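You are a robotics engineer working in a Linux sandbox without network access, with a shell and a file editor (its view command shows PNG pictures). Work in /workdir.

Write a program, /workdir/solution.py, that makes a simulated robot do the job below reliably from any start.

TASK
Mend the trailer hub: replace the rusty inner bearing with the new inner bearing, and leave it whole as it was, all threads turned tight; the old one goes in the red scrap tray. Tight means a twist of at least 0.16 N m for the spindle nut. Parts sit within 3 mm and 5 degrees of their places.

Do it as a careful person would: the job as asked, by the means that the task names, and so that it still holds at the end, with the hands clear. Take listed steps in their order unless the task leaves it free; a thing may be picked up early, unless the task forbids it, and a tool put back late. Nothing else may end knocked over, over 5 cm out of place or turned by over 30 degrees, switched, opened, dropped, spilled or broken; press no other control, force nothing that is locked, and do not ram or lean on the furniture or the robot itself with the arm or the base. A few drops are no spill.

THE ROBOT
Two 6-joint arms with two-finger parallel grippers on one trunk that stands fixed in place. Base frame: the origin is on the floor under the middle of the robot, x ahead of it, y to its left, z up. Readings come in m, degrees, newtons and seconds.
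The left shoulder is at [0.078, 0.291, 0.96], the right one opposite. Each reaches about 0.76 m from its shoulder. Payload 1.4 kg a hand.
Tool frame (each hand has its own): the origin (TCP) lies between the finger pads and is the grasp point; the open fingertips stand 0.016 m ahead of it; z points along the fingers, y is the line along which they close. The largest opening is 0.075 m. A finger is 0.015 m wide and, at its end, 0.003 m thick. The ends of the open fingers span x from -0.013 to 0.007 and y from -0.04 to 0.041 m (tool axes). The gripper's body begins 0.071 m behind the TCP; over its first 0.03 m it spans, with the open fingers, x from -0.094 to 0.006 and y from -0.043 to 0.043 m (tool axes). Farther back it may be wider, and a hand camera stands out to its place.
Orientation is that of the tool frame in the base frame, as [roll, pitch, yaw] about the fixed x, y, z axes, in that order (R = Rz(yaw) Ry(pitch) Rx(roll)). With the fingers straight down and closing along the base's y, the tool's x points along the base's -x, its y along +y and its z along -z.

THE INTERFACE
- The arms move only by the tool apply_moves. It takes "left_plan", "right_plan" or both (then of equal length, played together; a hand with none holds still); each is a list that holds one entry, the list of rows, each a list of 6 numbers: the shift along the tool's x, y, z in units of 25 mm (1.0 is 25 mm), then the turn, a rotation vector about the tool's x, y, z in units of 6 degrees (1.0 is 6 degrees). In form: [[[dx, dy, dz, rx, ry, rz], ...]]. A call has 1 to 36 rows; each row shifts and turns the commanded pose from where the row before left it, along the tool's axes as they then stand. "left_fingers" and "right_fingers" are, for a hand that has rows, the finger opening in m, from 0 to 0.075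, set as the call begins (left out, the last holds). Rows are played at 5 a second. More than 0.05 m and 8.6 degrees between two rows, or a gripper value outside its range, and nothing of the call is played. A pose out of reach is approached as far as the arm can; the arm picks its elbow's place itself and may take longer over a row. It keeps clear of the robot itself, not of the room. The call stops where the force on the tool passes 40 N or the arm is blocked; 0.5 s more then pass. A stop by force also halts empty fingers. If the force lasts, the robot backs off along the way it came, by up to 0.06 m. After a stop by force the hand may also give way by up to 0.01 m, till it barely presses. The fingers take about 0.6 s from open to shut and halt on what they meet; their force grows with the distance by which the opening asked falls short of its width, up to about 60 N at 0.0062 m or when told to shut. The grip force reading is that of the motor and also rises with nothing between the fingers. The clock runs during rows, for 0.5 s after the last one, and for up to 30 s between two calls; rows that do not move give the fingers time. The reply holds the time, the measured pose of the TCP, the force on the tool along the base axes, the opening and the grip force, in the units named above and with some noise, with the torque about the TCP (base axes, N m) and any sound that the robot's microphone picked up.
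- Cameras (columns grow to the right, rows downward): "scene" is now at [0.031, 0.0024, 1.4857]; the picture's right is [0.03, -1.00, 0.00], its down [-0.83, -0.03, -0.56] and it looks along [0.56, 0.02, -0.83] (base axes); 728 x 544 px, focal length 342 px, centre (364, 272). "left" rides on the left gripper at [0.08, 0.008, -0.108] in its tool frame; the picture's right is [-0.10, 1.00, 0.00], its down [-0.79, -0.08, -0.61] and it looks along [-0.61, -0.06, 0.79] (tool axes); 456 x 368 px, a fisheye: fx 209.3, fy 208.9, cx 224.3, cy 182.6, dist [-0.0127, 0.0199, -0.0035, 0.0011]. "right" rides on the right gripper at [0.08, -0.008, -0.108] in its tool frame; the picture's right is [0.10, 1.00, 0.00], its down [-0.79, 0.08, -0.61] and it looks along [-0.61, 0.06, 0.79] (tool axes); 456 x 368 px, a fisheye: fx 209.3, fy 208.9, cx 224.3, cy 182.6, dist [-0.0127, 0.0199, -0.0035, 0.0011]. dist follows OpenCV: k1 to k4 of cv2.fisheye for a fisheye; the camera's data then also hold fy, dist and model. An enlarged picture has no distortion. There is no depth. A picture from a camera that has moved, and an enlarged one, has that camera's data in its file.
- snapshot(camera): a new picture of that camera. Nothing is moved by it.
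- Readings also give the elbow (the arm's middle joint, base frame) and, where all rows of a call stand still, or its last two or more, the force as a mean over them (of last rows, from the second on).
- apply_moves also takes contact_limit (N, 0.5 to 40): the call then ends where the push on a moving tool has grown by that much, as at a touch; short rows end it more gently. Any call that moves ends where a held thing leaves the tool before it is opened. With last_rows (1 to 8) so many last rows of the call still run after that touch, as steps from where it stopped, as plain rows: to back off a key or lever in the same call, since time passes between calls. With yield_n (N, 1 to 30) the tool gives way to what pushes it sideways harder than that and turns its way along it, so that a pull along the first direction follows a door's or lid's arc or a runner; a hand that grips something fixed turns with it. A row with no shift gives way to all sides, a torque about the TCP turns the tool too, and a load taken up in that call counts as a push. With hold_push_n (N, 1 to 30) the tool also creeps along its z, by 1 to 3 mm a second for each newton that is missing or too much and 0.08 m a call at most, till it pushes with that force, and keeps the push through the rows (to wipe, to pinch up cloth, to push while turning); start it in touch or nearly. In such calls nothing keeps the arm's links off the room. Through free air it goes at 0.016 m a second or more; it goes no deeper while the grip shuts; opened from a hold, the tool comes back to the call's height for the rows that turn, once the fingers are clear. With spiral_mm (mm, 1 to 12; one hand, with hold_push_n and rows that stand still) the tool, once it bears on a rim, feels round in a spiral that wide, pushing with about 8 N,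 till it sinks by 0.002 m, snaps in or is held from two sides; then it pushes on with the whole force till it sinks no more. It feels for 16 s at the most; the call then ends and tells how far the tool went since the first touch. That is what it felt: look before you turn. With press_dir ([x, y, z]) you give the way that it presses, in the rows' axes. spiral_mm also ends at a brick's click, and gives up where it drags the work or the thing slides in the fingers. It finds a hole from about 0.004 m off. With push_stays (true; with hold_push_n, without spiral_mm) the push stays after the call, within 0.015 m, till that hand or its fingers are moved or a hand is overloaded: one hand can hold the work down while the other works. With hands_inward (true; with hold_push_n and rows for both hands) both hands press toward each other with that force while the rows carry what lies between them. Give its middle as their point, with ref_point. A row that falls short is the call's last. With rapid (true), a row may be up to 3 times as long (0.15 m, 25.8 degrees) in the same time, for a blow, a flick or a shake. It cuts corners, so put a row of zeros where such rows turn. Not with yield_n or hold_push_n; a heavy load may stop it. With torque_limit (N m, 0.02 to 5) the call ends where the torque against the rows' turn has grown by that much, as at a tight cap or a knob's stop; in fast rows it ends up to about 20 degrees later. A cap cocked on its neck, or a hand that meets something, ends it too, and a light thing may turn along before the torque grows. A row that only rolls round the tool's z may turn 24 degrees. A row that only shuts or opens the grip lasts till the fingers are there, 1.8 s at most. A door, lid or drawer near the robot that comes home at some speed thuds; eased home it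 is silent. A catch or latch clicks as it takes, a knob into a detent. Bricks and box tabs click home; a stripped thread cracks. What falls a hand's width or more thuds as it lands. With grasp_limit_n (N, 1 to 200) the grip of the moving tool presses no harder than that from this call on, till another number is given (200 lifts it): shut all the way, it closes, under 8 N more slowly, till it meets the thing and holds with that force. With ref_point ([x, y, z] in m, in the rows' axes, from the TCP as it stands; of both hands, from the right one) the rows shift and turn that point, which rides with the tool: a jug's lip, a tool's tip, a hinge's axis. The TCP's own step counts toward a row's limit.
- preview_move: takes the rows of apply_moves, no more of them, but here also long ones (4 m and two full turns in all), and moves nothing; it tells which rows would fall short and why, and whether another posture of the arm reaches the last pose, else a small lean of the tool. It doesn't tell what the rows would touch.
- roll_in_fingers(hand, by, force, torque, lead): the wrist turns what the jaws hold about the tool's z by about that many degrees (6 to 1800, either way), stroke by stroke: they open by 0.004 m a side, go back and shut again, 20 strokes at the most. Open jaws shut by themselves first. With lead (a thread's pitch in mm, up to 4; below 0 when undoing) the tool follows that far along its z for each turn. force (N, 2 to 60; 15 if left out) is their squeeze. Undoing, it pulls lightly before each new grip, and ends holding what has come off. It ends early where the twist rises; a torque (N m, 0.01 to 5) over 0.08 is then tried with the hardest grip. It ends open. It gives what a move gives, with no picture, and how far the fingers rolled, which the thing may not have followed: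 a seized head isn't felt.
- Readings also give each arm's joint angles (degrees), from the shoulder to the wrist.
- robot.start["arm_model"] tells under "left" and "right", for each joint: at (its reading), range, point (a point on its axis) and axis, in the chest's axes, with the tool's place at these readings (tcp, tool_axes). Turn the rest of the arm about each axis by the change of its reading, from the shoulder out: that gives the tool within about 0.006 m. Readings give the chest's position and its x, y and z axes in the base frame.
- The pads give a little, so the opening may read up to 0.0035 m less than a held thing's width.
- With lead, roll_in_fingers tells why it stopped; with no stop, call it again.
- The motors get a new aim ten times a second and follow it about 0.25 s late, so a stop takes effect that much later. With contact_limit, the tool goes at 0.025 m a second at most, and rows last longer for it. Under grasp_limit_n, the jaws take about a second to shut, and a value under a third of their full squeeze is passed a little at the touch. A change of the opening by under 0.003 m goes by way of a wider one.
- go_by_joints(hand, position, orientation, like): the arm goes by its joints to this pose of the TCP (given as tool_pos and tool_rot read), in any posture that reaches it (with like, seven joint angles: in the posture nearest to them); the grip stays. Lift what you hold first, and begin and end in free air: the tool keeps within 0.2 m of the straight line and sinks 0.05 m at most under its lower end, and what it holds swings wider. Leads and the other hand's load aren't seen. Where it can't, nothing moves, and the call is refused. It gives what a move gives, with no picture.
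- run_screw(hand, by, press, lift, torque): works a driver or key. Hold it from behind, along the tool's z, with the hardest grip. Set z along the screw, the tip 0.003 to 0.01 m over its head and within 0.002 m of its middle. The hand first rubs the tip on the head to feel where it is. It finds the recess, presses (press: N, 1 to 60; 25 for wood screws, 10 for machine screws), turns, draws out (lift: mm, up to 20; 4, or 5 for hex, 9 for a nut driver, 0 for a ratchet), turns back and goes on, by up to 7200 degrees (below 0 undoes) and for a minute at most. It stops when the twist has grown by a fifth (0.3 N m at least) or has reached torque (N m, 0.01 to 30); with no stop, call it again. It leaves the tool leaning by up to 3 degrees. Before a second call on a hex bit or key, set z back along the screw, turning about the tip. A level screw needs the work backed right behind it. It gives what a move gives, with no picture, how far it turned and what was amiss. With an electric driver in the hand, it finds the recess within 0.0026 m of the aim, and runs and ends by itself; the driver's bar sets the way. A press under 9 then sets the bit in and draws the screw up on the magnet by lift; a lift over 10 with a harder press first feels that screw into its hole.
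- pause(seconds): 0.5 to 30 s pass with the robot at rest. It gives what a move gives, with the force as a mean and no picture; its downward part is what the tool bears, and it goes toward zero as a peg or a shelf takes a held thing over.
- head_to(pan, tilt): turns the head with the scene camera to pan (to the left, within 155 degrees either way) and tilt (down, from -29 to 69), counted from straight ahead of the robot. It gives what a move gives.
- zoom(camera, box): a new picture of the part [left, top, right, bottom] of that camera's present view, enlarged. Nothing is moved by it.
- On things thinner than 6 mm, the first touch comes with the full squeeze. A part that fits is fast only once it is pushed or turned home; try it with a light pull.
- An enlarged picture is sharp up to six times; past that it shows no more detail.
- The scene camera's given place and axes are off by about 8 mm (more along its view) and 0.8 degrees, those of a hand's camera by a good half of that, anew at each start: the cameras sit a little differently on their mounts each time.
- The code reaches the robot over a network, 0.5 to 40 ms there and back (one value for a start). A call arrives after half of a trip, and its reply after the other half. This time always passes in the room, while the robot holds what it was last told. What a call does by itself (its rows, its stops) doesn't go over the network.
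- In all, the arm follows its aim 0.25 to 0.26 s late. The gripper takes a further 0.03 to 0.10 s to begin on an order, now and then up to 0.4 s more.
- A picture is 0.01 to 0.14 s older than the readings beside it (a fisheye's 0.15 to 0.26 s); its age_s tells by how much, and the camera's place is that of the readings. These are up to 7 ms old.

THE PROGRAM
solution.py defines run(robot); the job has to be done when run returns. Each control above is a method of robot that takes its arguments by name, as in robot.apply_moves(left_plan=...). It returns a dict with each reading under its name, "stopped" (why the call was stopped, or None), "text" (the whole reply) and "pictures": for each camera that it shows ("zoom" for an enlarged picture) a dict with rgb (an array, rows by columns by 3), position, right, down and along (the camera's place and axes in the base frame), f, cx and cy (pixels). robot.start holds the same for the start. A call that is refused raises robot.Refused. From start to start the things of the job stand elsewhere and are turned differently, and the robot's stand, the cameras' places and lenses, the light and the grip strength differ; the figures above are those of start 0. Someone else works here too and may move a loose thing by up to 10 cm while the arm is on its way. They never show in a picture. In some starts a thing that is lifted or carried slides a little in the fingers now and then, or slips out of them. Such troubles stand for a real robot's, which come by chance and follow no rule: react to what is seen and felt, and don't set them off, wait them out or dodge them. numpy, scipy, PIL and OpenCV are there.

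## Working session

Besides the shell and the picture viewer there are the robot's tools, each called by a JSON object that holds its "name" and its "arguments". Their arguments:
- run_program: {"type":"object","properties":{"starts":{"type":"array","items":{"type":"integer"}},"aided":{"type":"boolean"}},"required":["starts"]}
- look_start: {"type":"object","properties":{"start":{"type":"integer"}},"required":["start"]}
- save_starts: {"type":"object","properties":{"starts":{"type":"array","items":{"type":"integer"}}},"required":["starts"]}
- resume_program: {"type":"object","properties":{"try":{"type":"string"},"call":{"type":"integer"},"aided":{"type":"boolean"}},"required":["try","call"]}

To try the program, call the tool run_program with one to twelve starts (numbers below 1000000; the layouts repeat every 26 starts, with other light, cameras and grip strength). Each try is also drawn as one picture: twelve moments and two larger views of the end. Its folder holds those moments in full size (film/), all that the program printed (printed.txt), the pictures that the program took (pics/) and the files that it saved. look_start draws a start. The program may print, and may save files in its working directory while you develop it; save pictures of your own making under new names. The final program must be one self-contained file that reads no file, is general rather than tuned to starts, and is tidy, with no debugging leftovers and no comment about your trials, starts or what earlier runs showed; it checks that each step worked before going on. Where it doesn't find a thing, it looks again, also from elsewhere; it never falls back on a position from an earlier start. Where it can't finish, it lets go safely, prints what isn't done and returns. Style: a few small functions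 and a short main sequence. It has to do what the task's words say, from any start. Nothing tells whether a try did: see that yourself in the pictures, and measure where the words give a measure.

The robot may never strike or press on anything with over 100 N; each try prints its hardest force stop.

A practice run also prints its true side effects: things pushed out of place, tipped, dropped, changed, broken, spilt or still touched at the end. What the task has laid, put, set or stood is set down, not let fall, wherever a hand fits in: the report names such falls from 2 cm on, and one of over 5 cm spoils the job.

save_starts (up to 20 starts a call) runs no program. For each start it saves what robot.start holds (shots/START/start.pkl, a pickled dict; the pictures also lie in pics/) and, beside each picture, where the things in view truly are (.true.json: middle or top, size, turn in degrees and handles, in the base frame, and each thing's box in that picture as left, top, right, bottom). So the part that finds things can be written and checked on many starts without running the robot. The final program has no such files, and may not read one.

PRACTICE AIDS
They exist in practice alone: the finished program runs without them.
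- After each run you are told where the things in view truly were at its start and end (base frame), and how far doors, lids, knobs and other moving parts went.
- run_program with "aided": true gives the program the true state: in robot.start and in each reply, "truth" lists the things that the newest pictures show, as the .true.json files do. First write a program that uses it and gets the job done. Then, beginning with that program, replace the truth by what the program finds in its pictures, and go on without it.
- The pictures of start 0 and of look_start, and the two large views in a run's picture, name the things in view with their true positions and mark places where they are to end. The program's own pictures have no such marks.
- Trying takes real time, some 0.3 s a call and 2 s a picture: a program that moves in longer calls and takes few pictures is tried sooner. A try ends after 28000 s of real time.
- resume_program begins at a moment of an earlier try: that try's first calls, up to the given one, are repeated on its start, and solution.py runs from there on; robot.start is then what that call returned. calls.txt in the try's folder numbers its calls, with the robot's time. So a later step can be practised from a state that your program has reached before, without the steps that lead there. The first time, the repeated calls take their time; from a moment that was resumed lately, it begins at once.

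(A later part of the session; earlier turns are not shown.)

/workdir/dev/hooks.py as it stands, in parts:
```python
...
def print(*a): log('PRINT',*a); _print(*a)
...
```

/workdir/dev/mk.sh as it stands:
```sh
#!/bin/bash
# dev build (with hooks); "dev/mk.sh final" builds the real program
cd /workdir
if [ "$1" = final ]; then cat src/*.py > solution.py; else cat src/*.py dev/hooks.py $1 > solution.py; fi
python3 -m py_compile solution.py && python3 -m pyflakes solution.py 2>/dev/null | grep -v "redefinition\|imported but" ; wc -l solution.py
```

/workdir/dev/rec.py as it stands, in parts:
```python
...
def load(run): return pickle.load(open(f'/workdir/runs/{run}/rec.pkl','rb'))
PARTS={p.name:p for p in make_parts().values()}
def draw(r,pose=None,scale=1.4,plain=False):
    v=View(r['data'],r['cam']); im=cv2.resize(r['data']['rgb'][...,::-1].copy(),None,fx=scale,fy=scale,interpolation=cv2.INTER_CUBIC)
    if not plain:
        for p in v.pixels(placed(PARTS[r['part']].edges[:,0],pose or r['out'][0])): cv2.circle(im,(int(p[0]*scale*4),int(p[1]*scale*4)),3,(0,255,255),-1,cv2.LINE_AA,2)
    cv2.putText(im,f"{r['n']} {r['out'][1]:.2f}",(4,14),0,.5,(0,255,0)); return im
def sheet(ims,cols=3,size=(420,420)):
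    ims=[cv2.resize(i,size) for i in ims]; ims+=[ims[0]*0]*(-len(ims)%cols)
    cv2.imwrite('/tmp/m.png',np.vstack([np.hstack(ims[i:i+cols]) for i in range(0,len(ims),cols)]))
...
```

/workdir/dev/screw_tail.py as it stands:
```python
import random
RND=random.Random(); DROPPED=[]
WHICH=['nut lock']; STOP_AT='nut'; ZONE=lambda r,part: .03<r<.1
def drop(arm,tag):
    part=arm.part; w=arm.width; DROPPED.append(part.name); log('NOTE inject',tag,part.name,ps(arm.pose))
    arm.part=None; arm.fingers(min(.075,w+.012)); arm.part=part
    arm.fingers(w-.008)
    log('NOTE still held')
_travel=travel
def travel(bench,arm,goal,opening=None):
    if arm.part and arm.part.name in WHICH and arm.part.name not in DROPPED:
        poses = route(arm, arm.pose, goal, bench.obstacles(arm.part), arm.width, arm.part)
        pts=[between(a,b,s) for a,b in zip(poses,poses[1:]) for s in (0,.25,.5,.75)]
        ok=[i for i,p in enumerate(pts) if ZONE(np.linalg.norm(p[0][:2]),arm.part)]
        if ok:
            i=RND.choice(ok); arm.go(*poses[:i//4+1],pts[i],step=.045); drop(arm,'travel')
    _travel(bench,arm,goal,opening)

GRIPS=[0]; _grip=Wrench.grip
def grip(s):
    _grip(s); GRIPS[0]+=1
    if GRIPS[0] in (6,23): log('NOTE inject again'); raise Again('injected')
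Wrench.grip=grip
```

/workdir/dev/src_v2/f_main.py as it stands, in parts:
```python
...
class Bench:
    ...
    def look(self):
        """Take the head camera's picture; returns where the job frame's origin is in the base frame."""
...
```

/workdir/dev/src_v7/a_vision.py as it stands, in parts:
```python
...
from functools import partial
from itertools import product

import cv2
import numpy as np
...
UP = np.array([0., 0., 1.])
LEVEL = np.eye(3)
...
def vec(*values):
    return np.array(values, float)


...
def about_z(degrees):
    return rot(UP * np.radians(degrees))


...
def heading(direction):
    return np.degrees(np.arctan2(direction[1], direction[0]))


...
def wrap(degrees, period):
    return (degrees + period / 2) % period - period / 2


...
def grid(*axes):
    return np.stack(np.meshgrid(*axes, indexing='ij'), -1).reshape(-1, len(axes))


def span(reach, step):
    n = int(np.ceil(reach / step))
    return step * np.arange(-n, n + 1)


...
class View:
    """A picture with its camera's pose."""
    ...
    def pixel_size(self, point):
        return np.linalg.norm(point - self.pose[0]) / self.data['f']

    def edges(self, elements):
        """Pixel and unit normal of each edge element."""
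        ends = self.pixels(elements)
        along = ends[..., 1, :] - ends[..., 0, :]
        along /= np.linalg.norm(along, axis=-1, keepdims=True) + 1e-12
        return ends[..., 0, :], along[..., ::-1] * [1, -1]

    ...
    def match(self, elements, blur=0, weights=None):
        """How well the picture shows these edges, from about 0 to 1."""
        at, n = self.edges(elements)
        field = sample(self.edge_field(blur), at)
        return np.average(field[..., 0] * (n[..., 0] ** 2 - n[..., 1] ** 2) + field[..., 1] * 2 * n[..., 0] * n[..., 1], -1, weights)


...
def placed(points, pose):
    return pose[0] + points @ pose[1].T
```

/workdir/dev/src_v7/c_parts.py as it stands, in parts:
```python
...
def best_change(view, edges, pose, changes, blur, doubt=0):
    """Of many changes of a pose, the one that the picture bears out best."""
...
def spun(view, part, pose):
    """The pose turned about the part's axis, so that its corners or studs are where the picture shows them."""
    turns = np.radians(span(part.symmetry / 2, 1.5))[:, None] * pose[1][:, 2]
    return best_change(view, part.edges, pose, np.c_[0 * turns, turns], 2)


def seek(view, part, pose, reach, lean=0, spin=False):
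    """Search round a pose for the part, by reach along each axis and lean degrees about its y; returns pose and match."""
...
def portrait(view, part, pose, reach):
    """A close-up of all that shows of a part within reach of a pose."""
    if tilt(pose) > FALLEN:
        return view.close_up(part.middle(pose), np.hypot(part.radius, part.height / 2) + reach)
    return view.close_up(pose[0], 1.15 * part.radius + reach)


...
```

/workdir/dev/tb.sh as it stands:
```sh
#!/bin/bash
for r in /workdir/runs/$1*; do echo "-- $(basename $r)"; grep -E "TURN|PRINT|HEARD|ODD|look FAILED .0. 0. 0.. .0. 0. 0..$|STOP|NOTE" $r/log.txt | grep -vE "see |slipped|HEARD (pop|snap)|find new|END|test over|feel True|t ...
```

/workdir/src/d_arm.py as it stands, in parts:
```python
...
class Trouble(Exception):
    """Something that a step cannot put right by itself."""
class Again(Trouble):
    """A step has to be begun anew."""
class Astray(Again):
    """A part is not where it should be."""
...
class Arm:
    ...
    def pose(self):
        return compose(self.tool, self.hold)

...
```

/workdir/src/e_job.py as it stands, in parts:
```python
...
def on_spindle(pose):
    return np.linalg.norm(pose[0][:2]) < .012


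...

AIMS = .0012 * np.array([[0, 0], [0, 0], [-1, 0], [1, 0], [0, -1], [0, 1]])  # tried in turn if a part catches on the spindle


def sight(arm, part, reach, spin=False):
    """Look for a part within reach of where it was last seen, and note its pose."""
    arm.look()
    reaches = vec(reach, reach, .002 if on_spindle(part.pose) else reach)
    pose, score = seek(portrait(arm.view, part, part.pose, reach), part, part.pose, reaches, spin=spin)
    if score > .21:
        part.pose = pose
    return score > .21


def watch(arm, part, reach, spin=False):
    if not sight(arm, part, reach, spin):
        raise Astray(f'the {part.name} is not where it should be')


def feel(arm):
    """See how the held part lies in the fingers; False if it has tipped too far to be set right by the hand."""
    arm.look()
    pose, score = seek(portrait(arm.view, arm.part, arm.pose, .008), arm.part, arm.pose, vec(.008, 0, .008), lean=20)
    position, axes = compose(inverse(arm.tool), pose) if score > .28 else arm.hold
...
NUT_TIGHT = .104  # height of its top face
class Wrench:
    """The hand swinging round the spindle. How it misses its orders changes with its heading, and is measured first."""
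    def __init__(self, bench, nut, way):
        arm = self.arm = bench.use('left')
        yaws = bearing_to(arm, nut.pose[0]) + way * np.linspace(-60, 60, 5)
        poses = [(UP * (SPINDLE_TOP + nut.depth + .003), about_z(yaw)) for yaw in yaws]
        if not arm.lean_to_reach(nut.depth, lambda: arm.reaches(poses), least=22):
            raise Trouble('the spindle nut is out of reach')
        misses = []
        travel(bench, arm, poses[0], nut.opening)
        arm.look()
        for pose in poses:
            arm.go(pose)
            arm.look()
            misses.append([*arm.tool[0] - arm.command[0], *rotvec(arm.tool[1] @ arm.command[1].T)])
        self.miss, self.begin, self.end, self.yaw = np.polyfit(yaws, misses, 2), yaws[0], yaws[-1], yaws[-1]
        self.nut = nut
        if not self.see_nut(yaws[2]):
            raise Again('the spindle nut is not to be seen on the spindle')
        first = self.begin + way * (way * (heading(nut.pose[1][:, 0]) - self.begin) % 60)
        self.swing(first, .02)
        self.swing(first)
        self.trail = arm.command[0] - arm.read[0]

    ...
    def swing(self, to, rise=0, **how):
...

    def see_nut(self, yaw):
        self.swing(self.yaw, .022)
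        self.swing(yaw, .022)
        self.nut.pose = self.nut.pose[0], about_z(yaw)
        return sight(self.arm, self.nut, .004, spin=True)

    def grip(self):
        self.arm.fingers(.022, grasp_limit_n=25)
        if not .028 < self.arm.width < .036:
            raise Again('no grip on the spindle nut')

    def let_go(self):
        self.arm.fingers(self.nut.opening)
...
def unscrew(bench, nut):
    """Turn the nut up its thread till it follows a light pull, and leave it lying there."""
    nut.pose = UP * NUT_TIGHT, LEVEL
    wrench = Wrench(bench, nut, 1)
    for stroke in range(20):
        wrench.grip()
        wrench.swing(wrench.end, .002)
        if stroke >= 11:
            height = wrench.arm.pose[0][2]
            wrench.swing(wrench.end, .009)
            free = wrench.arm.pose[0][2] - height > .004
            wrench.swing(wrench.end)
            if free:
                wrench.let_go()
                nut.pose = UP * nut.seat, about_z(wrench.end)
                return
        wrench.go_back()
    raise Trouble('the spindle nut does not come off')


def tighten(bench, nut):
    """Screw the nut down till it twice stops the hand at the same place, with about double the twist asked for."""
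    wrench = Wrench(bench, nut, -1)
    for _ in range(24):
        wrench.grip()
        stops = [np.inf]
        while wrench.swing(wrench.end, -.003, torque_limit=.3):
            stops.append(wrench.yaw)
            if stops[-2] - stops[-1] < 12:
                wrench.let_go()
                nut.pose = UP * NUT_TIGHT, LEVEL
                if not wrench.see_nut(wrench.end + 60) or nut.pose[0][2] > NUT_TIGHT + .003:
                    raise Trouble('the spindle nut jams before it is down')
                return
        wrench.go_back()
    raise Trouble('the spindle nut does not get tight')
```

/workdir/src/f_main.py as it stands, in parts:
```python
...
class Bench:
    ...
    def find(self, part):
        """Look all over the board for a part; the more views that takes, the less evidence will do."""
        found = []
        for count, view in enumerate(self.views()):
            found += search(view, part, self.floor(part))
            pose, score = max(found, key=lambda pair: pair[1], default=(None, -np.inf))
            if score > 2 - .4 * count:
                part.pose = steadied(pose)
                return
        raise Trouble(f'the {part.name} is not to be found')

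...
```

```bash
cd /workdir; dev/tb.sh 047 140 14; grep -n "see spind" runs/047_start173/log.txt | tail -12 | cut -c1-190; for r in runs/046_* runs/047_*; do echo $r $(grep "see spind" $r/log.txt | awk '{print $4}' | tr '\n' ' '); done
```

```text
-- 047_start161
  71 inject travel lock [-25 52 133] y-8
  79 find lock [17 121 6] y0 true [16. 119. 12.] -89 0
 182 inject again
 182 PRINT injected
 426  look FAILED [0. 0. 0.] [0. 0. 0.]
 429  look FAILED [0. 0. 0.] [0. 0. 0.]
 622 inject again
 622 PRINT injected
-- 047_start165
  71 inject travel lock [-32 62 123] y-13
  72  HEARD thud
  79 find lock [-82 155 -5] y-180 true [-83. 153. 12.] 134 180
  79 === TURN left lock [-82 155 -5] y-180 tilt 179 pick y180 yY 90 -> [-139 264 13] y-82 tilt 96 yY -172 # 124
  98  look FAILED [0. 0. 0.] [0. 0. 0.]
  99  look FAILED [0. 0. 0.] [0. 0. 0.]
 100  look FAILED [0. 0. 0.] [0. 0. 0.]
 101  look FAILED [0. 0. 0.] [0. 0. 0.]
 124 find lock [-141 265 9] y100 true [-142. 269. 20.] -172 90
 124 === TURN left lock [-141 265 9] y100 tilt 90 pick y-80 yY -170 -> [-140 149 13] y15 tilt 6 yY 105 # 192
 150 feel False lock [-0 0 0] [-0 -3 -0] w 0.0257
 155 feel False lock [0 0 -1] [-0 -1 -0] w 0.0257
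 161 find lock [-143 150 7] y-0 true [-142. 149. 12.] 68 0
 263 inject again
-- 047_start173
  72 inject travel lock [-17 38 133] y-17
  81 find lock [49 90 7] y0 true [48. 88. 12.] -84 0
 101  look FAILED [0. 0. 0.] [0. 0. 0.]
 189 inject again
 189 PRINT injected
 653 inject again
 653 PRINT injected
 667 PRINT the nut is not to be seen on the spindle
 682 PRINT the nut is not to be seen on the spindle
 683 PRINT Stopped: the nut cannot be turned. Not done: tighten the spindle nut put on the nut lock put on the dust cap take the hand away
-- 047_start180
  72 inject travel lock [-42 83 103] y-4
  80 find lock [-42 121 -6. ] y180 true [-45. 119. 12.] 79 180
  80 === TURN left lock [-42 121 -6. ] y180 tilt 179 pick y180 yY 90 -> [-143 275. 13] y124 tilt 96 yY 34 # 115
 149 find lock [-138 265 13. ] y-54 true [-139. 270. 20.] 35 90
 149 === TURN left lock [-138 265 13. ] y-54 tilt 90 pick y-53 yY 37 -> [-139 269 13] y-56 tilt 6 yY 34 # 215
 169 PRINT the fingers have no room round the lock
 169 === TURN left lock [-138 264 11] y125 tilt 92 pick y124 yY 34 -> [-138. 267 17] y-56 tilt 36 yY 34 # 235
 199 find lock [-141 276. -6] y180 true [-143. 272. 12.] 43 180
 199 === TURN left lock [-141 276. -6] y180 tilt 179 pick y-150 yY 120 -> [-138 264 13] y-76 tilt 96 yY -166 # 302
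 245 find lock [-135 259 -6] y180 true [-137. 256. 12.] 119 180
 245 === TURN left lock [-135 259 -6] y180 tilt 179 pick y-150 yY 120 -> [-138 264 13] y-76 tilt 96 yY -166 # 370
 288 find lock [-140 270 10. ] y105 true [-141. 274. 20.] -165 90
 288 === TURN left lock [-140 270 10. ] y105 tilt 90 pick y-74 yY -164 -> [-139 269 13] y104 tilt 6 yY -166 # 431
 320 feel False lock [-0 0. 0] [0 -3. 0] w 0.0257
489: 576.1  see spind 0.65 [-129.2 175.3 13.3] y0 t[0.8 0. ] | err [-0.2 -0.7 0.8] y120 t0 | look [-0.1 0.7 0.2] [-0. -0.1 0.2]
491: 577.0  see spind 0.66 [-129.2 175.6 13.5] y0 t[0.8 0. ] | err [-0.2 -0.4 1. ] y120 t0 | look [-0.6 0.7 -0.1] [0.1 0.1 0.1]
494: 579.5  see spind 0.62 [-131.5 176.8 24.3] y1 t[0.8 -0.5] | err [-0.5 -0.2 -0.2] y121 t1 | look [0.6 -0.5 -0.3] [-0. -0. -0.3]
496: 582.7  see spind 0.56 [-0.5 4.6 135.2] y-0 t[0.1 -0.7] | err [-0.5 -0.4 0.7] y120 t1 | look [-0.8 5.4 0.5] [0.9 0.2 0.1]
498: 583.8  see spind 0.58 [-0.1 3.3 133.8] y-0 t[-0. -0.4] | err [-1.1 0.3 0.3] y120 t1 | look [-0.6 1.2 -0.7] [0.2 0.1 0.1]
500: 584.8  see spind 0.58 [0.8 1.4 135.3] y0 t[-0.1 -0.2] | err [-1.2 0.4 0.8] y120 t1 | look [0.6 0.1 0.3] [-0. -0.1 0. ]
502: 585.9  see spind 0.59 [0.3 -0. 135.3] y0 t[-0.1 -0. ] | err [-0.7 -0. 0.8] y120 t1 | look [0.2 0.1 0.1] [-0.1 -0. -0. ]
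508: 589.9  see spind 0.46 [-1.1 0.1 111.2] y-0 t[0.5 0.1] | err [-1.1 0.1 0.7] y120 t0 | look [-0.3 -1. 0.7] [0. -0.1 -0.1]
511: 592.3  see spind 0.45 [-1.4 0.2 111.4] y-0 t[0.5 0. ] | err [-1.4 0.2 0.9] y120 t0 | look [-0. 0.2 -0.6] [-0. 0.1 0. ]
521: 606.0  see spind 0.47 [-0.2 -0. 110.6] y0 t[-0.2 0.2] | err [-0.2 -0. 0.1] y120 t0 | look [0.1 1.8 -1.6] [-0.2 -0.1 0. ]
553: 667.0  see spind 0.17 [3.6 -3.2 109.1] y-28 t[0.5 0.6] | err [3.6 -3.2 0.6] y37 t0 | look [0.4 2.8 -1. ] [-0.1 -0.1 0.1]
565: 682.3  see spind 0.19 [3.2 -2.7 109.6] y-27 t[1.2 0.2] | err [3.2 -2.7 1.1] y37 t0 | look [0.5 2.6 -1.6] [-0.2 -0. 0. ]
runs/046_start130 0.45 0.56 0.50 0.49 0.49 0.58 0.65 0.65 0.68 0.70 0.68 0.67 0.64 0.59 0.58 0.49 0.50 0.46 0.43
runs/046_start137 0.41 0.53 0.48 0.48 0.49 0.53 0.62 0.64 0.66 0.68 0.67 0.66 0.66 0.64 0.57 0.58 0.56 0.58 0.59 0.48 0.49 0.46 0.38
runs/046_start142 0.41 0.53 0.49 0.49 0.49 0.50 0.60 0.64 0.65 0.68 0.70 0.68 0.69 0.65 0.60 0.61 0.58 0.61 0.50 0.50 0.46 0.41
runs/046_start143 0.40 0.55 0.50 0.50 0.59 0.63 0.62 0.64 0.65 0.68 0.70 0.68 0.67 0.66 0.60 0.61 0.60 0.61 0.61 0.48 0.49 0.45 0.41
runs/046_start144 0.43 0.55 0.50 0.50 0.50 0.58 0.64 0.65 0.69 0.70 0.69 0.69 0.64 0.59 0.58 0.60 0.60 0.60 0.59 0.60 0.59 0.46 0.50 0.46 0.41
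runs/046_start152 0.42 0.55 0.51 0.50 0.59 0.64 0.65 0.69 0.70 0.68 0.68 0.67 0.62 0.59 0.57 0.58 0.58 0.57 0.51 0.51 0.48 0.41
runs/047_start161 0.42 0.37 0.52 0.47 0.45 0.45 0.56 0.61 0.61 0.62 0.66 0.68 0.66 0.65 0.61 0.59 0.60 0.58 0.49 0.50 0.47 0.44 0.41
runs/047_start165 0.42 0.39 0.55 0.50 0.49 0.46 0.57 0.64 0.64 0.67 0.69 0.67 0.67 0.64 0.57 0.57 0.57 0.58 0.57 0.48 0.49 0.44 0.46 0.42
runs/047_start173 0.43 0.42 0.57 0.49 0.48 0.49 0.57 0.61 0.62 0.65 0.68 0.66 0.65 0.66 0.62 0.56 0.58 0.58 0.59 0.46 0.45 0.47 0.17 0.19
runs/047_start180 0.44 0.43 0.53 0.53 0.50 0.59 0.65 0.65 0.69 0.72 0.70 0.68 0.63 0.59 0.59 0.61 0.61 0.62 0.49 0.52 0.44 0.44 0.41
```

```bash
cd /workdir; cat dev/rec.py; cat dev/offl.py | head -40
```

```text
# python3 dev/rec.py RUN call1 call2 ...  -> /tmp/m.png : seek records with the fitted edges
import sys,pickle,glob,numpy as np,cv2
src=''.join(open(f).read() for f in sorted(glob.glob('/workdir/src/*.py'))); exec(src)
def load(run): return pickle.load(open(f'/workdir/runs/{run}/rec.pkl','rb'))
PARTS={p.name:p for p in make_parts().values()}
def draw(r,pose=None,scale=1.4,plain=False):
    v=View(r['data'],r['cam']); im=cv2.resize(r['data']['rgb'][...,::-1].copy(),None,fx=scale,fy=scale,interpolation=cv2.INTER_CUBIC)
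    if not plain:
        for p in v.pixels(placed(PARTS[r['part']].edges[:,0],pose or r['out'][0])): cv2.circle(im,(int(p[0]*scale*4),int(p[1]*scale*4)),3,(0,255,255),-1,cv2.LINE_AA,2)
    cv2.putText(im,f"{r['n']} {r['out'][1]:.2f}",(4,14),0,.5,(0,255,0)); return im
def sheet(ims,cols=3,size=(420,420)):
    ims=[cv2.resize(i,size) for i in ims]; ims+=[ims[0]*0]*(-len(ims)%cols)
    cv2.imwrite('/tmp/m.png',np.vstack([np.hstack(ims[i:i+cols]) for i in range(0,len(ims),cols)]))
if __name__=='__main__':
    R=load(sys.argv[1]); ims=[]
    for n in sys.argv[2:]:
        r=min(R,key=lambda r:abs(r['n']-int(n))); ims.append(draw(r))
    sheet(ims)
import sys,pickle,glob,time,json
from PIL import Image
exec(''.join(open(f).read() for f in sorted(glob.glob('/workdir/src/*.py'))))
np.set_printoptions(precision=1,suppress=True,linewidth=200)
def pic(f):
    d=json.load(open(f[:-4]+'.json')); d['rgb']=np.array(Image.open(f).convert('RGB')); return d
def scenes(run):
    """each scene picture, located, with the zooms that follow it"""
    out=[]; cur=None
    for f in sorted(glob.glob(f'/workdir/runs/{run}/pics/*.png'),key=lambda f:int(f.split('/')[-1].split('_')[0])):
        k=f.split('_')[-1][:-4]
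        if k=='scene': cur=[f,[]]; out.append(cur)
        elif k=='zoom' and cur: cur[1].append(f)
        else: cur=None
    return [o for o in out if len(o[1])>3]
def located(f):
    d=pic(f); view=View(d,camera_pose(d)); view.pose=view.pose[0]-find_board(view),view.pose[1]
    locate(view,np.repeat([.015,.02],3),(8,4,2)); return view
def draw(view,sets,text,box=None,size=240):
    im=np.ascontiguousarray(view.data['rgb'][...,::-1]); k=1
    if box is not None:
        at=view.pixels(box[0]); h=box[1]/view.pixel_size(box[0])
    else: at=vec(*im.shape[1::-1])/2; h=at.max()
    k=size/2/h; im=cv2.warpAffine(im,np.array([[k,0,size/2-k*(at[0]-.5)],[0,k,size/2-k*(at[1]-.5)]]),(size,size),flags=cv2.INTER_AREA)
    for e,col in sets:
        for p in (view.pixels(e[:,0])-at)*k+size/2: cv2.circle(im,tuple(int(v) for v in p),0,col,-1)
    cv2.putText(im,text,(0,12),0,.42,(0,255,255),1); return im
def sheet(ims,n):
    while len(ims)%n: ims.append(np.zeros_like(ims[0]))
    cv2.imwrite('/tmp/m.png',np.vstack([np.hstack(ims[i:i+n]) for i in range(0,len(ims),n)]))
def nearest(sc,zs,p):
    vs=[View(pic(z),sc.pose) for z in zs[3:]]
    return min(vs,key=lambda v:np.linalg.norm(v.pixels(p)-vec(*v.colour.shape[1::-1])/2))
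def outline_of(view,part,pose): return placed(part.edges_along((part.middle(pose)-view.pose[0])@pose[1]),pose)
```

```bash
cd /workdir; cat > /tmp/n1.py <<'EOF'
import sys; sys.argv=['x']
exec(open('/workdir/dev/rec.py').read().split("if __name__")[0])
R=[r for r in load('047_start173') if r['part']=='spindle nut'][-3:]
sheet([draw(r) for r in R]+[draw(r,plain=True) for r in R],size=(330,330))
for r in R: print(r['guess'][0]*1000,heading(r['guess'][1][:,0]),r['args'],r['kw'],r['true'])
EOF
python3 /tmp/n1.py
```

```text
[ -1.36497278   0.21369295 111.38404477] -23.77113869747089 (array([0.004, 0.004, 0.002]),) {'spin': True} (array([0.    , 0.    , 0.1105]), 120.0, 0)
[-1.69328561e-01 -3.69621340e-02  1.10573212e+02] -23.8071292790971 (array([0.004, 0.004, 0.002]),) {'spin': True} (array([0.    , 0.    , 0.1085]), 37.0, 0)
[-1.69328561e-01 -3.69621340e-02  1.10573212e+02] -23.81663784384454 (array([0.004, 0.004, 0.002]),) {'spin': True} (array([0.    , 0.    , 0.1085]), 37.0, 0)
```

View /tmp/m.png

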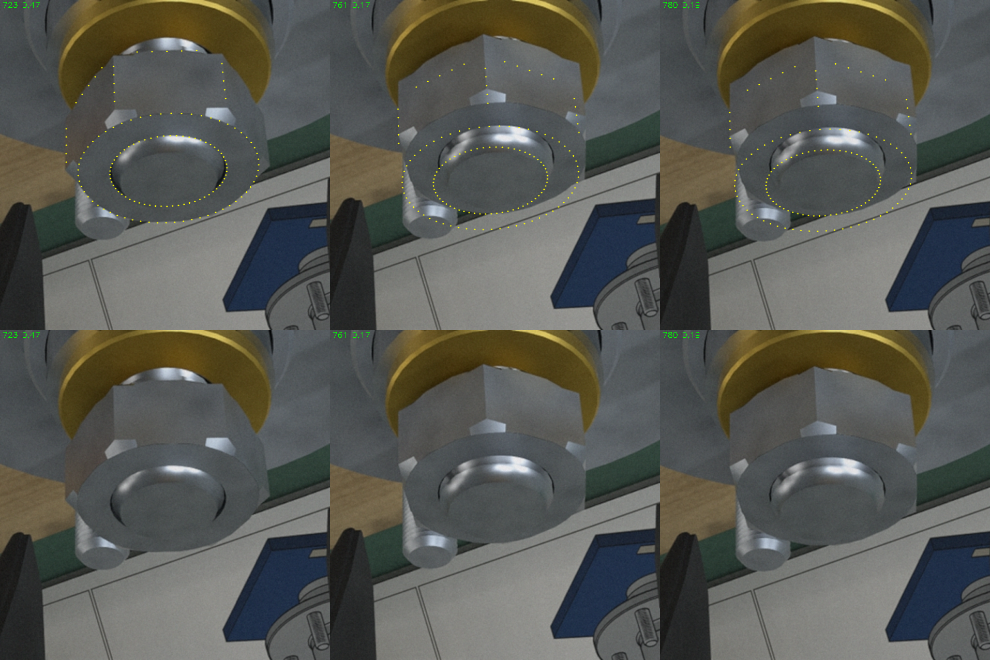

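```bash
cd /workdir; cat > /tmp/n2.py <<'EOF'
import sys; sys.argv=['x']
exec(open('/workdir/dev/rec.py').read().split("if __name__")[0])
import os
np.set_printoptions(precision=1,suppress=True,linewidth=200)
R=[]
for run in sorted(os.listdir('/workdir/runs')):
    if run[:3] in('040','045','046','047','036','032') and os.path.exists(f'/workdir/runs/{run}/rec.pkl'):
        R+=[r for r in load(run) if r['part']=='spindle nut' and r['kw'].get('spin') and r['args'] and abs(r['args'][0][0]-.004)<1e-6 and r['true'] is not None]
print(len(R))
nut=PARTS['spindle nut']
for name,f in dict(old=lambda r:(r['guess'],vec(.004,.004,.002)),
                   lat2=lambda r:(r['guess'],vec(.002,.002,.002)),
                   mid=lambda r:((UP*.107,r['guess'][1]),vec(.001,.001,.004)),
                   mid2=lambda r:((UP*.107,r['guess'][1]),vec(.002,.002,.004))).items():
    E=[]
    for r in R:
        g,reach=f(r); pose,s=seek(View(r['data'],r['cam']),nut,g,reach,spin=True)
        E.append([*(pose[0]-r['true'][0])*1000,wrap(heading(pose[1][:,0])-r['true'][1],60),s*100])
    E=np.array(E); print(name,'mean',E.mean(0),'sd',E.std(0),'max',abs(E[:,:4]).max(0),'lowest',np.sort(E[:,4])[:5])
EOF
python3 /tmp/n2.py
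```

```text
98
old mean [-0.8  0.2  1.   0.1 42.3] sd [0.7 0.5 0.6 0.7 4.4] max [3.6 3.2 1.9 4.6] lowest [16.8 18.6 36.8 37.6 38.2]
lat2 mean [-0.9  0.3  1.   0.1 42.3] sd [0.5 0.3 0.6 0.5 4.6] max [1.9 2.  3.  2.9] lowest [15.1 17.3 36.8 37.6 38.2]
mid mean [-0.8  0.2  1.7 -0.3 40. ] sd [0.9 0.6 2.  5.5 8.6] max [ 2.8  2.1  8.6 27.6] lowest [14.1 15.6 15.9 16.4 18.4]
mid2 mean [-0.5  0.1  1.7 -0.4 39.2] sd [1.2 0.7 1.9 5.5 9.4] max [ 4.2  2.6  8.6 29.9] lowest [14.6 15.1 15.9 16.4 17.1]
```

```bash
cd /workdir; cat >> /tmp/n2.py <<'EOF'
EOF
python3 - <<'EOF'
s=open('/tmp/n2.py').read()
s=s[:s.index('for name,f in')]+'''
def variant(r,z,reach,n):
    v=View(r['data'],r['cam']); best=None
    for k in range(n):
        g=(r['guess'][0] if z is None else UP*z, r['guess'][1]@about_z(60*k/n-30+30/n))
        ch=grid(*(span(x,.001) for x in reach),[0],[0],[0])
        p=best_change(v,nut.edges[::2],g,ch,max(1,round(.0007/v.pixel_size(g[0]))))
        sc=v.match(placed(nut.edges,p),max(1,round(.0007/v.pixel_size(g[0]))))
        if best is None or sc>best[0]: best=sc,p
    p=spun(v,nut,best[1])
    return seek(v,nut,p,vec(.001,.001,.001))
def two(r,zs):
    v=View(r['data'],r['cam'])
    return max((seek(v,nut,(UP*z,r['guess'][1]),vec(.002,.002,.001),spin=True) for z in zs),key=lambda o:o[1])
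for name,f in dict(full=lambda r:variant(r,.107,(.002,.002,.004),6), zs=lambda r:two(r,(.104,.106,.108,.11))).items():
    E=[]
    for r in R:
        pose,s=f(r)
        E.append([*(pose[0]-r['true'][0])*1000,wrap(heading(pose[1][:,0])-r['true'][1],60),s*100])
    E=np.array(E); print(name,'mean',E.mean(0),'sd',E.std(0),'max',abs(E[:,:4]).max(0),'lowest',np.sort(E[:,4])[:5])
'''
open('/tmp/n3.py','w').write(s)
EOF
python3 /tmp/n3.py
```

```text
98
full mean [-1.   0.3  1.1  0.2 42.6] sd [0.5 0.3 0.7 1.  3.6] max [1.9 1.9 6.2 9.5] lowest [18.7 33.2 37.7 38.  39.1]
zs mean [-1.   0.3  1.   0.2 42.9] sd [0.4 0.2 0.5 0.3 2.6] max [2.  0.9 1.9 0.9] lowest [36.4 37.9 38.2 38.2 39.1]
```

```bash
cd /workdir; python3 - <<'EOF'
p='src/e_job.py'; s=open(p).read()
def rep(a,b):
    global s
    assert s.count(a)==1,a
    s=s.replace(a,b)
rep('''def sight(arm, part, reach, spin=False):
    """Look for a part within reach of where it was last seen, and note its pose."""
    arm.look()
    reaches = vec(reach, reach, .002 if on_spindle(part.pose) else reach)
    pose, score = seek(portrait(arm.view, part, part.pose, reach), part, part.pose, reaches, spin=spin)
    if score > .21:
        part.pose = pose
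    return score > .21


def watch(arm, part, reach, spin=False):
    if not sight(arm, part, reach, spin):
        raise Astray(f'the {part.name} is not where it should be')
''','''def watch(arm, part, reach, spin=False):
    """Look for a part within reach of where it was last seen, and note its pose."""
    arm.look()
    reaches = vec(reach, reach, .002 if on_spindle(part.pose) else reach)
    pose, score = seek(portrait(arm.view, part, part.pose, reach), part, part.pose, reaches, spin=spin)
    if score < SEEN:
        raise Astray(f'the {part.name} is not where it should be')
    part.pose = pose
''')
rep('''  # tried in turn if a part catches on the spindle
''','''  # tried in turn if a part catches on the spindle
SEEN = .21  # the least match by which a part counts as seen
''')
rep('''        if not self.see_nut(yaws[2]):
            raise Again('the spindle nut is not to be seen on the spindle')
''','''        self.see_nut(yaws[2])
''')
rep('''    def see_nut(self, yaw):
        self.swing(self.yaw, .022)
        self.swing(yaw, .022)
        self.nut.pose = self.nut.pose[0], about_z(yaw)
        return sight(self.arm, self.nut, .004, spin=True)
''','''    def see_nut(self, yaw):
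        """Look from above how the nut is turned and how far down its thread it is."""
        self.swing(self.yaw, .022)
        self.swing(yaw, .022)
        self.arm.look()
        poses = [(UP * z, about_z(yaw)) for z in np.linspace(NUT_TIGHT, self.nut.seat, 4)]
        view = portrait(self.arm.view, self.nut, poses[1], .005)
        pose, score = max((seek(view, self.nut, pose, vec(.002, .002, .001), spin=True) for pose in poses), key=itemgetter(1))
        if score < SEEN:
            raise Again('the spindle nut is not to be seen on the spindle')
        self.nut.pose = pose
''')
rep('''    nut.pose = UP * NUT_TIGHT, LEVEL
    wrench = Wrench(bench, nut, 1)''','''    wrench = Wrench(bench, nut, 1)''')
rep('''                nut.pose = UP * NUT_TIGHT, LEVEL
                if not wrench.see_nut(wrench.end + 60) or nut.pose[0][2] > NUT_TIGHT + .003:
                    raise Trouble('the spindle nut jams before it is down')
''','''                wrench.see_nut(wrench.end + 60)
                if nut.pose[0][2] > NUT_TIGHT + .003:
                    raise Again('the spindle nut jams before it is down')
''')
open(p,'w').write(s)
p='src/a_vision.py'; s=open(p).read()
rep('from itertools import product\n','from itertools import product\nfrom operator import itemgetter\n')
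open(p,'w').write(s)
p='src/f_main.py'; s=open(p).read()
rep('key=lambda pair: pair[1]','key=itemgetter(1)')
open(p,'w').write(s)
EOF
grep -n "sight(" src/*.py; grep -n "FAILED" runs/047_start161/log.txt | cut -c1-170 | head -5; grep -n -B3 -A3 "look FAILED" runs/047_start173/log.txt | cut -c1-200 | head -30
```

```text
309: 426.9  look FAILED [0. 0. 0.] [0. 0. 0.]
310: 426.9  see rusty 0.66 [29.5 -214.9 22.8] y-35 t[-0.9 -0.1] | err [-0.5 0.1 -0.2] y-109 t1 | look FAILED [0. 0. 0.] [0. 0. 0.]
313: 429.8  look FAILED [0. 0. 0.] [0. 0. 0.]
314: 429.8  see rusty 0.68 [29.2 -215.7 22.3] y-35 t[0. 0.1] | err [0.2 -0.7 0.3] y-109 t0 | look FAILED [0. 0. 0.] [0. 0. 0.]
67- 100.0  see nut l 0.64 [47.5 91.8 11.3] y-91 t[-0.4 -0.6] | err [-0.5 3.8 -0.7] y-84 t0 | look [0.4 -0. 0.1] [-0.1 -0.2 -0. ]
68- 100.9 #127 l 1r [46.4 91.5 16.5] y-91 t[0.2 0.1] lag [-0.2 -0.1 0.8] F [1. 0.4 -0.1] Tz -0.03 w 0.0446 0.1 
69- 101.7 #128 l 1r [46.7 90.8 12.6] y-92 t[0.2 0.1] lag [0.1 -0.8 1.9] F [1.2 0.2 0.5] Tz 0.02 w 0.0446 0.1 
70: 101.7  look FAILED [0. 0. 0.] [0. 0. 0.]
71: 101.7  see nut l 0.60 [47.4 90.8 11.7] y-91 t[-0.1 -0.5] | err [-0.6 2.8 -0.3] y-84 t0 | look FAILED [0. 0. 0.] [0. 0. 0.]
72- 103.4 #131 l 1r [46.8 90.9 11.4] y-91 t[0.2 -0.3] lag [0.2 -0.8 0.8] F [0.5 -0.4 -0.2] Tz -0.01 w 0.0257 58.4 {'grasp_limit_n': 55}
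73- 104.8 #132 l 4r [46.1 91.6 21. ] y-91 t[-0.2 -0. ] lag [-0.6 -0. -1.6] F [0. 0.3 -0.5] Tz -0.01 w 0.0257 59.8 
74- 104.8  see nut l 0.66 [45.3 91.4 20.2] y-91 t[-0.1 1. ] | err [-0.7 2.4 -0.8] y-84 t0 | look [-0.6 0.1 -0.8] [0. 0.1 -0. ]
```

```bash
cd /workdir; dev/mk.sh dev/screw_tail.py
```

```text
1473 solution.py
```

{"name": "run_program", "arguments": {"starts": [173,188,193], "aided": true}}

```text
start 173: the program ran to its end; ended at 820 s after 879 calls; force stops 0; side effects: none; picture: runs/048_start173/film.png
truly, at the start (base frame, m): new inner bearing middle [0.518, -0.083, 0.758], turned 131.0 degrees; four stud aluminum hub middle [0.49, 0.115, 0.805], turned -90.0 degrees; tall dust cap middle [0.49, 0.115, 0.843], turned -90.0 degrees; scrap top [0.387, -0.105, 0.753], turned 73.0 degrees; red scrap tray middle [0.387, -0.105, 0.761], turned 73.0 degrees; hub job board middle [0.455, 0.115, 0.748], turned -90.0 degrees; spindle stand middle [0.49, 0.115, 0.805], turned -90.0 degrees
truly, at the end (base frame, m): four stud aluminum hub middle [0.49, 0.115, 0.805], turned -90.0 degrees; tall dust cap middle [0.49, 0.115, 0.843], turned -88.0 degrees; rusty inner bearing middle [0.389, -0.102, 0.762], turned -118.0 degrees; scrap top [0.387, -0.105, 0.753], turned 73.0 degrees; red scrap tray middle [0.387, -0.105, 0.761], turned 73.0 degrees
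the nut lock slipped from the fingers
injected
injected

start 188: the program ran to its end; ended at 1086 s after 1381 calls; force stops 0; side effects: none; picture: runs/048_start188/film.png
truly, at the start (base frame, m): new inner bearing middle [0.496, -0.043, 0.758], turned 50.0 degrees; four stud aluminum hub middle [0.54, 0.115, 0.805], turned -90.0 degrees; tall dust cap middle [0.54, 0.115, 0.843], turned -90.0 degrees; scrap top [0.435, -0.175, 0.753], turned -90.0 degrees; red scrap tray middle [0.435, -0.175, 0.761], turned -90.0 degrees; hub job board middle [0.505, 0.115, 0.748], turned -90.0 degrees; spindle stand middle [0.54, 0.115, 0.805], turned -90.0 degrees
truly, at the end (base frame, m): four stud aluminum hub middle [0.539, 0.115, 0.805], turned -89.0 degrees; tall dust cap middle [0.539, 0.115, 0.843], turned -89.0 degrees; rusty inner bearing middle [0.439, -0.18, 0.762], turned -120.0 degrees; scrap top [0.435, -0.175, 0.753], turned -90.0 degrees; red scrap tray middle [0.435, -0.175, 0.761], turned -90.0 degrees
the nut lock slipped from the fingers
injected
the spindle nut slipped from the fingers
the washer slipped from the fingers
no grip on the washer
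injected

start 193: the program ran to its end; ended at 1179 s after 1517 calls; force stops 0; side effects: none; picture: runs/048_start193/film.png
truly, at the start (base frame, m): new inner bearing middle [0.579, -0.043, 0.758], turned -5.0 degrees; four stud aluminum hub middle [0.54, 0.165, 0.805], turned -90.0 degrees; tall dust cap middle [0.54, 0.165, 0.843], turned -90.0 degrees; scrap top [0.435, -0.125, 0.753], turned -90.0 degrees; red scrap tray middle [0.435, -0.125, 0.761], turned -90.0 degrees; hub job board middle [0.505, 0.165, 0.748], turned -90.0 degrees; spindle stand middle [0.54, 0.165, 0.805], turned -90.0 degrees
truly, at the end (base frame, m): four stud aluminum hub middle [0.54, 0.166, 0.805], turned -90.0 degrees; tall dust cap middle [0.54, 0.166, 0.843], turned -114.0 degrees; rusty inner bearing middle [0.434, -0.125, 0.762], turned -122.0 degrees; scrap top [0.435, -0.125, 0.753], turned -90.0 degrees; red scrap tray middle [0.435, -0.125, 0.761], turned -90.0 degrees
truly, parts that move: window handle turns from 0 (shut) to 90 (open) degrees: 0 at the start, 0 to 0 on the way, 0 at the end
the nut lock slipped from the fingers
the fingers have no room round the nut lock
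the nut lock is not where it should be
injected
the spindle nut slipped from the fingers
injected
the dust cap slipped from the fingers
the dust cap is not where it should be
```

```bash
cd /workdir; for r in runs/048_start188 runs/048_start193; do echo $r; grep -E "TURN|PRINT|HEARD|ODD|STOP|NOTE" $r/log.txt | grep -vE "see |HEARD (pop|snap)|find new|feel True|torque grew" | sed -E 's/array//g; s/ previews.*call/ #/; s/ t\[[^]]*\]//g; s/pick \[[^]]*\]/pick/; s/\.[0-9]([] ,])/\1/g; s/NOTE //' | cut -c1-130 | head -40; done
```

```text
runs/048_start188
  77 inject travel nut lock [-30. 57 128. ] y-13
  79 PRINT the nut lock slipped from the fingers
  85 find nut lock [-42 92 -4] y120 true (([-44., 92., 12.]), 173, 180)
  85 === TURN left nut lock [-42 92 -4] y120 tilt 179 pick y-90 yY 180 -> ('[-135 151 11] y-165', 'tilt 124', 'yY 105') # 125
 122 find nut lock [-127 159 -7] y120 true (([-129., 157., 12.]), 94, 180)
 122 === TURN left nut lock [-127 159 -7] y120 tilt 178 pick y180 yY 90 -> ('[-139 264 13] y-84', 'tilt 96', 'yY -174') # 183
 169 find nut lock [-143 269 9] y100 true (([-144., 273., 20.]), -173, 90)
 169 === TURN left nut lock [-143 269 9] y100 tilt 90 pick y-82 yY -172 -> ('[-139 269 13] y97', 'tilt 6', 'yY -173') # 252
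 212 find nut lock [-141 272 6] y-0 true (([-141., 270., 12.]), 162, 0)
 314 inject again
 314 PRINT injected
 467  STOP stopped in row 10 (left hand): the held thing left the tool;
 467 PRINT the spindle nut slipped from the fingers
 473 find spindle nut [-92 190 17] y16 true (([-83. , 193. , 21]), -76, 90)
 473 === TURN left spindle nut [-92 190 17] y16 tilt 91 pick y-167 yY 103 -> ('[-180 230 14] y-70', 'tilt 7', 'yY 20') # 504
 519 find spindle nut [-179 236 11] y90 true (([-177. , 236. , 12]), 142, 0)
 776  STOP stopped in row 8 (left hand): the held thing left the tool; 
 776 PRINT the washer slipped from the fingers
 801 PRINT no grip on the washer
 808 find washer [-107 17 1] y0 true (([-106., 17., 4.]), -105, 0)
 922 inject again
 922 PRINT injected
runs/048_start193
  75 inject travel nut lock [-40 76 112] y-5
  77 PRINT the nut lock slipped from the fingers
  83 find nut lock [-37 103 -5] y120 true (([-40., 101., 12.]), 80, 180)
  83 === TURN left nut lock [-37 103 -5] y120 tilt 179 pick y120 yY 30 -> ('[-143 274 13] y124', 'tilt 96', 'yY 34') # 129
 154 find nut lock [-143 266 12] y-45 true (([-145., 271., 20.]), 34, 90)
 154 === TURN left nut lock [-143 266 12] y-45 tilt 90 pick y-55 yY 35 -> ('[-139 269 13] y-56', 'tilt 6', 'yY 34') # 238
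 176 PRINT the fingers have no room round the nut lock
 176 === TURN left nut lock [-140 265 14. ] y124 tilt 92 pick y-57 yY -147 -> ('[-139 269 13] y103', 'tilt 8', 'yY -167') # 255
 209 find nut lock [-132 276 -7. ] y-180 true (([-134., 272., 12.]), 70, 180)
 209 === TURN left nut lock [-132 276 -7. ] y-180 tilt 178 pick y-150 yY 120 -> ('[-138 264 13] y-79', 'tilt 96', 'yY -169') # 320
 252 find nut lock [-140 254 -6] y-180 true (([-141., 251., 12.]), 133, 180)
 252 === TURN left nut lock [-140 254 -6] y-180 tilt 179 pick y-150 yY 120 -> ('[-138 264 13] y-78', 'tilt 96', 'yY -168') # 387
 295 find nut lock [-142 269 9] y104 true (([-143., 273., 20.]), -167, 90)
 295 === TURN left nut lock [-142 269 9] y104 tilt 91 pick y-76 yY -166 -> ('[-139 269 13] y102', 'tilt 7', 'yY -168') # 455
 323 feel False nut lock [-0 -0. 0] [0 -2 0] w 0.0258
 336 find nut lock [-137 273 6] y-0 true (([-136., 270., 12.]), -174, 0)
 351 PRINT the nut lock is not where it should be
 357 find nut lock [-153 199. 7] y-0 true (([-153., 197., 12.]), -173, 0)
 460 inject again
 460 PRINT injected
 855  STOP stopped in row 10 (left hand): the held thing left the tool;
 855 PRINT the spindle nut slipped from the fingers
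 861 find spindle nut [-119 80 12] y-80 true (([-116. , 80. , 12]), 104, 180)
 959 inject again
 959 PRINT injected
1101  STOP stopped in row 14 (left hand): the held thing left the tool;
1101 PRINT the dust cap slipped from the fingers
1103 PRINT the dust cap is not where it should be
1110 find dust cap [103. 221 51. ] y0 true (([103., 219., 53.]), -90, 0)
```

```bash
cd /workdir; grep -n -B12 "no room" runs/048_start193/log.txt | cut -c1-175;  grep -n -A22 "no room" runs/048_start193/log.txt | tail -14| cut -c1-175
```

```text
109- 154.7 === TURN left nut lock [-143.7 266.4 12.7] y-45 t[33. -46.8] tilt 90 pick [-143.7 266.4 12.7] y-55 t[33. -46.8] yY 35 -> ('[-139.7 269.5 13.3] y-56 t[3.3 -4.9]', 't
110- 168.4 #239 l 1r [-282. 301.7 263.5] y0 t[31.2 0.3] lag [-0.9 0.9 1.5] F [0.7 0.1 -0.2] Tz 0.04 w 0.0748 0.1 
111- 171.3 #240 l 12r [-143.4 266.6 31.3] y-84 t[33. -46.9] lag [-0.6 1.1 2.8] F [-1. -0.8 1.2] Tz 0.01 w 0.0448 0.1 
112- 171.3  see nut l 0.68 [-137.6 263.2 12.1] y-54 t[32.1 -47.5] | err [7.4 -7.8 -7.9] y34 t90 | look [-2. 0.8 -2.7] [0.1 -0.2 0.2]
113- 172.7 #243 l 2r [-138.1 263.1 23. ] y-48 t[32. -47.5] lag [-1. 1.1 2.2] F [-1.6 0.4 2.3] Tz 0.05 w 0.0448 0.0 
114- 172.7  see nut l 0.66 [-138.2 263.5 14.1] y114 t[32. -47.5] | err [6.8 -7.5 -5.9] y34 t90 | look [-1.6 2.3 -1.7] [-0. -0.4 0.2]
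115- 173.5 #246 l 1r [-138.9 264.9 21.6] y163 t[32.1 -47.5] lag [-1.8 2.6 4.6] F [-1.7 1.2 3.3] Tz 0.05 w 0.0448 0.1 
116- 174.3 #247 l 1r [-138.3 264.9 21.8] y151 t[31.6 -47.8] lag [-1.1 2.5 9.8] F [4.8 1.6 6.5] Tz 0.4 w 0.0444 0.0 
117- 174.3  see nut l 0.69 [-139.7 264.6 14.6] y124 t[32. -47.5] | err [5.3 -6.4 -5.4] y34 t90 | look [-1.8 1.8 -1.9] [-0.3 -0.8 0.3]
118- 175.2 #250 l 1r [-138.3 266.6 21.4] y135 t[31.4 -47.9] lag [0.5 3.6 14.5] F [4.1 0.9 17.2] Tz 0.61 w 0.0442 0.1 
119- 175.2  see nut l 0.61 [-140.3 265.9 14. ] y124 t[31.5 -47.8] | err [4.7 -5.1 -6. ] y34 t90 | look [-1. 1.1 -0.7] [-0. -0.5 -0.2]
120- 176.2 #253 l 2r [-139.5 266.6 22.7] y99 t[31.6 -47.8] lag [0.2 2.5 4.5] F [3.6 2.2 2. ] Tz 0.07 w 0.0446 0.0 
121: 176.2 PRINT the fingers have no room round the nut lock
130- 186.1 #264 l 1r [-143.9 268.8 10.6] y-73 t[31.7 -47.7] lag [0.3 1.3 1.7] F [-0.5 0.4 0.8] Tz -0.01 w 0.0448 0.0 
131- 186.1  look FAILED [0. 0. 0.] [0. 0. 0.]
132- 186.1  see nut l 0.59 [-144.6 267.8 11.7] y-57 t[31.5 -47.9] | err [0.4 -3.2 -8.3] y34 t90 | look FAILED [0. 0. 0.] [0. 0. 0.]
133- 187.8 #267 l 1r [-145. 268.5 10.1] y-67 t[31.7 -47.7] lag [-0.8 1. 1.2] F [-1.2 0.4 0.3] Tz -0.05 w 0.0258 51.4 {'grasp_limit_n': 55}
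134- 189.1 #268 l 4r [-145.1 268. 20. ] y-62 t[31.7 -47.7] lag [-0.9 0.5 -0.9] F [0.1 0.1 -0.9] Tz -0.07 w 0.0258 52.3 
135- 189.1  look FAILED [0. 0. 0.] [0. 0. 0.]
136- 189.1  see nut l 0.75 [-144.1 266.4 23.3] y126 t[31.4 -47.9] | err [0.9 -4.6 -6.7] y34 t90 | look FAILED [0. 0. 0.] [0. 0. 0.]
137- 189.1 NOTE feel True nut lock [-0.8 0.1 -3.7] [0.2 2.8 0.2] w 0.0258
138- 193.5 #271 l 18r [-138.3 270.2 39.4] y104 t[1.3 -8. ] lag [0.6 1.5 0.7] F [-0.7 -1.2 -0.3] Tz 0.0 w 0.0258 52.3 
139- 193.5  see nut l 0.69 [-141.6 276.3 36.1] y104 t[3.6 -10.7] | err [-6.6 -1.7 -6.9] y77 t167 | look [-3.3 6. -5.3] [0.4 1.5 0.5]
140- 194.4 #274 l 1r [-141. 271.9 37.5] y103 t[2.8 -8.5] lag [0.1 1.3 0.2] F [2.1 1.6 -0.1] Tz 0.01 w 0.0258 52.2 
141- 194.4  see nut l 0.70 [-140.5 274.3 38.2] y103 t[3.7 -8.2] | err [-5.5 1.3 -4.8] y76 t170 | look [0.5 2.4 0.7] [-0. 0.4 0. ]
142- 195.3 #277 l 1r [-140.9 271.4 38.6] y103 t[2.7 -7.6] lag [-0.7 1.5 -0.1] F [1.1 1.9 -0.8] Tz 0.01 w 0.0258 51.7 
143- 195.3  see nut l 0.69 [-140.5 271.6 39.9] y103 t[3.3 -7. ] | err [-4.5 0.6 -4.1] y76 t171 | look [0.3 0.2 1.3] [-0.2 0.5 0. ]
```

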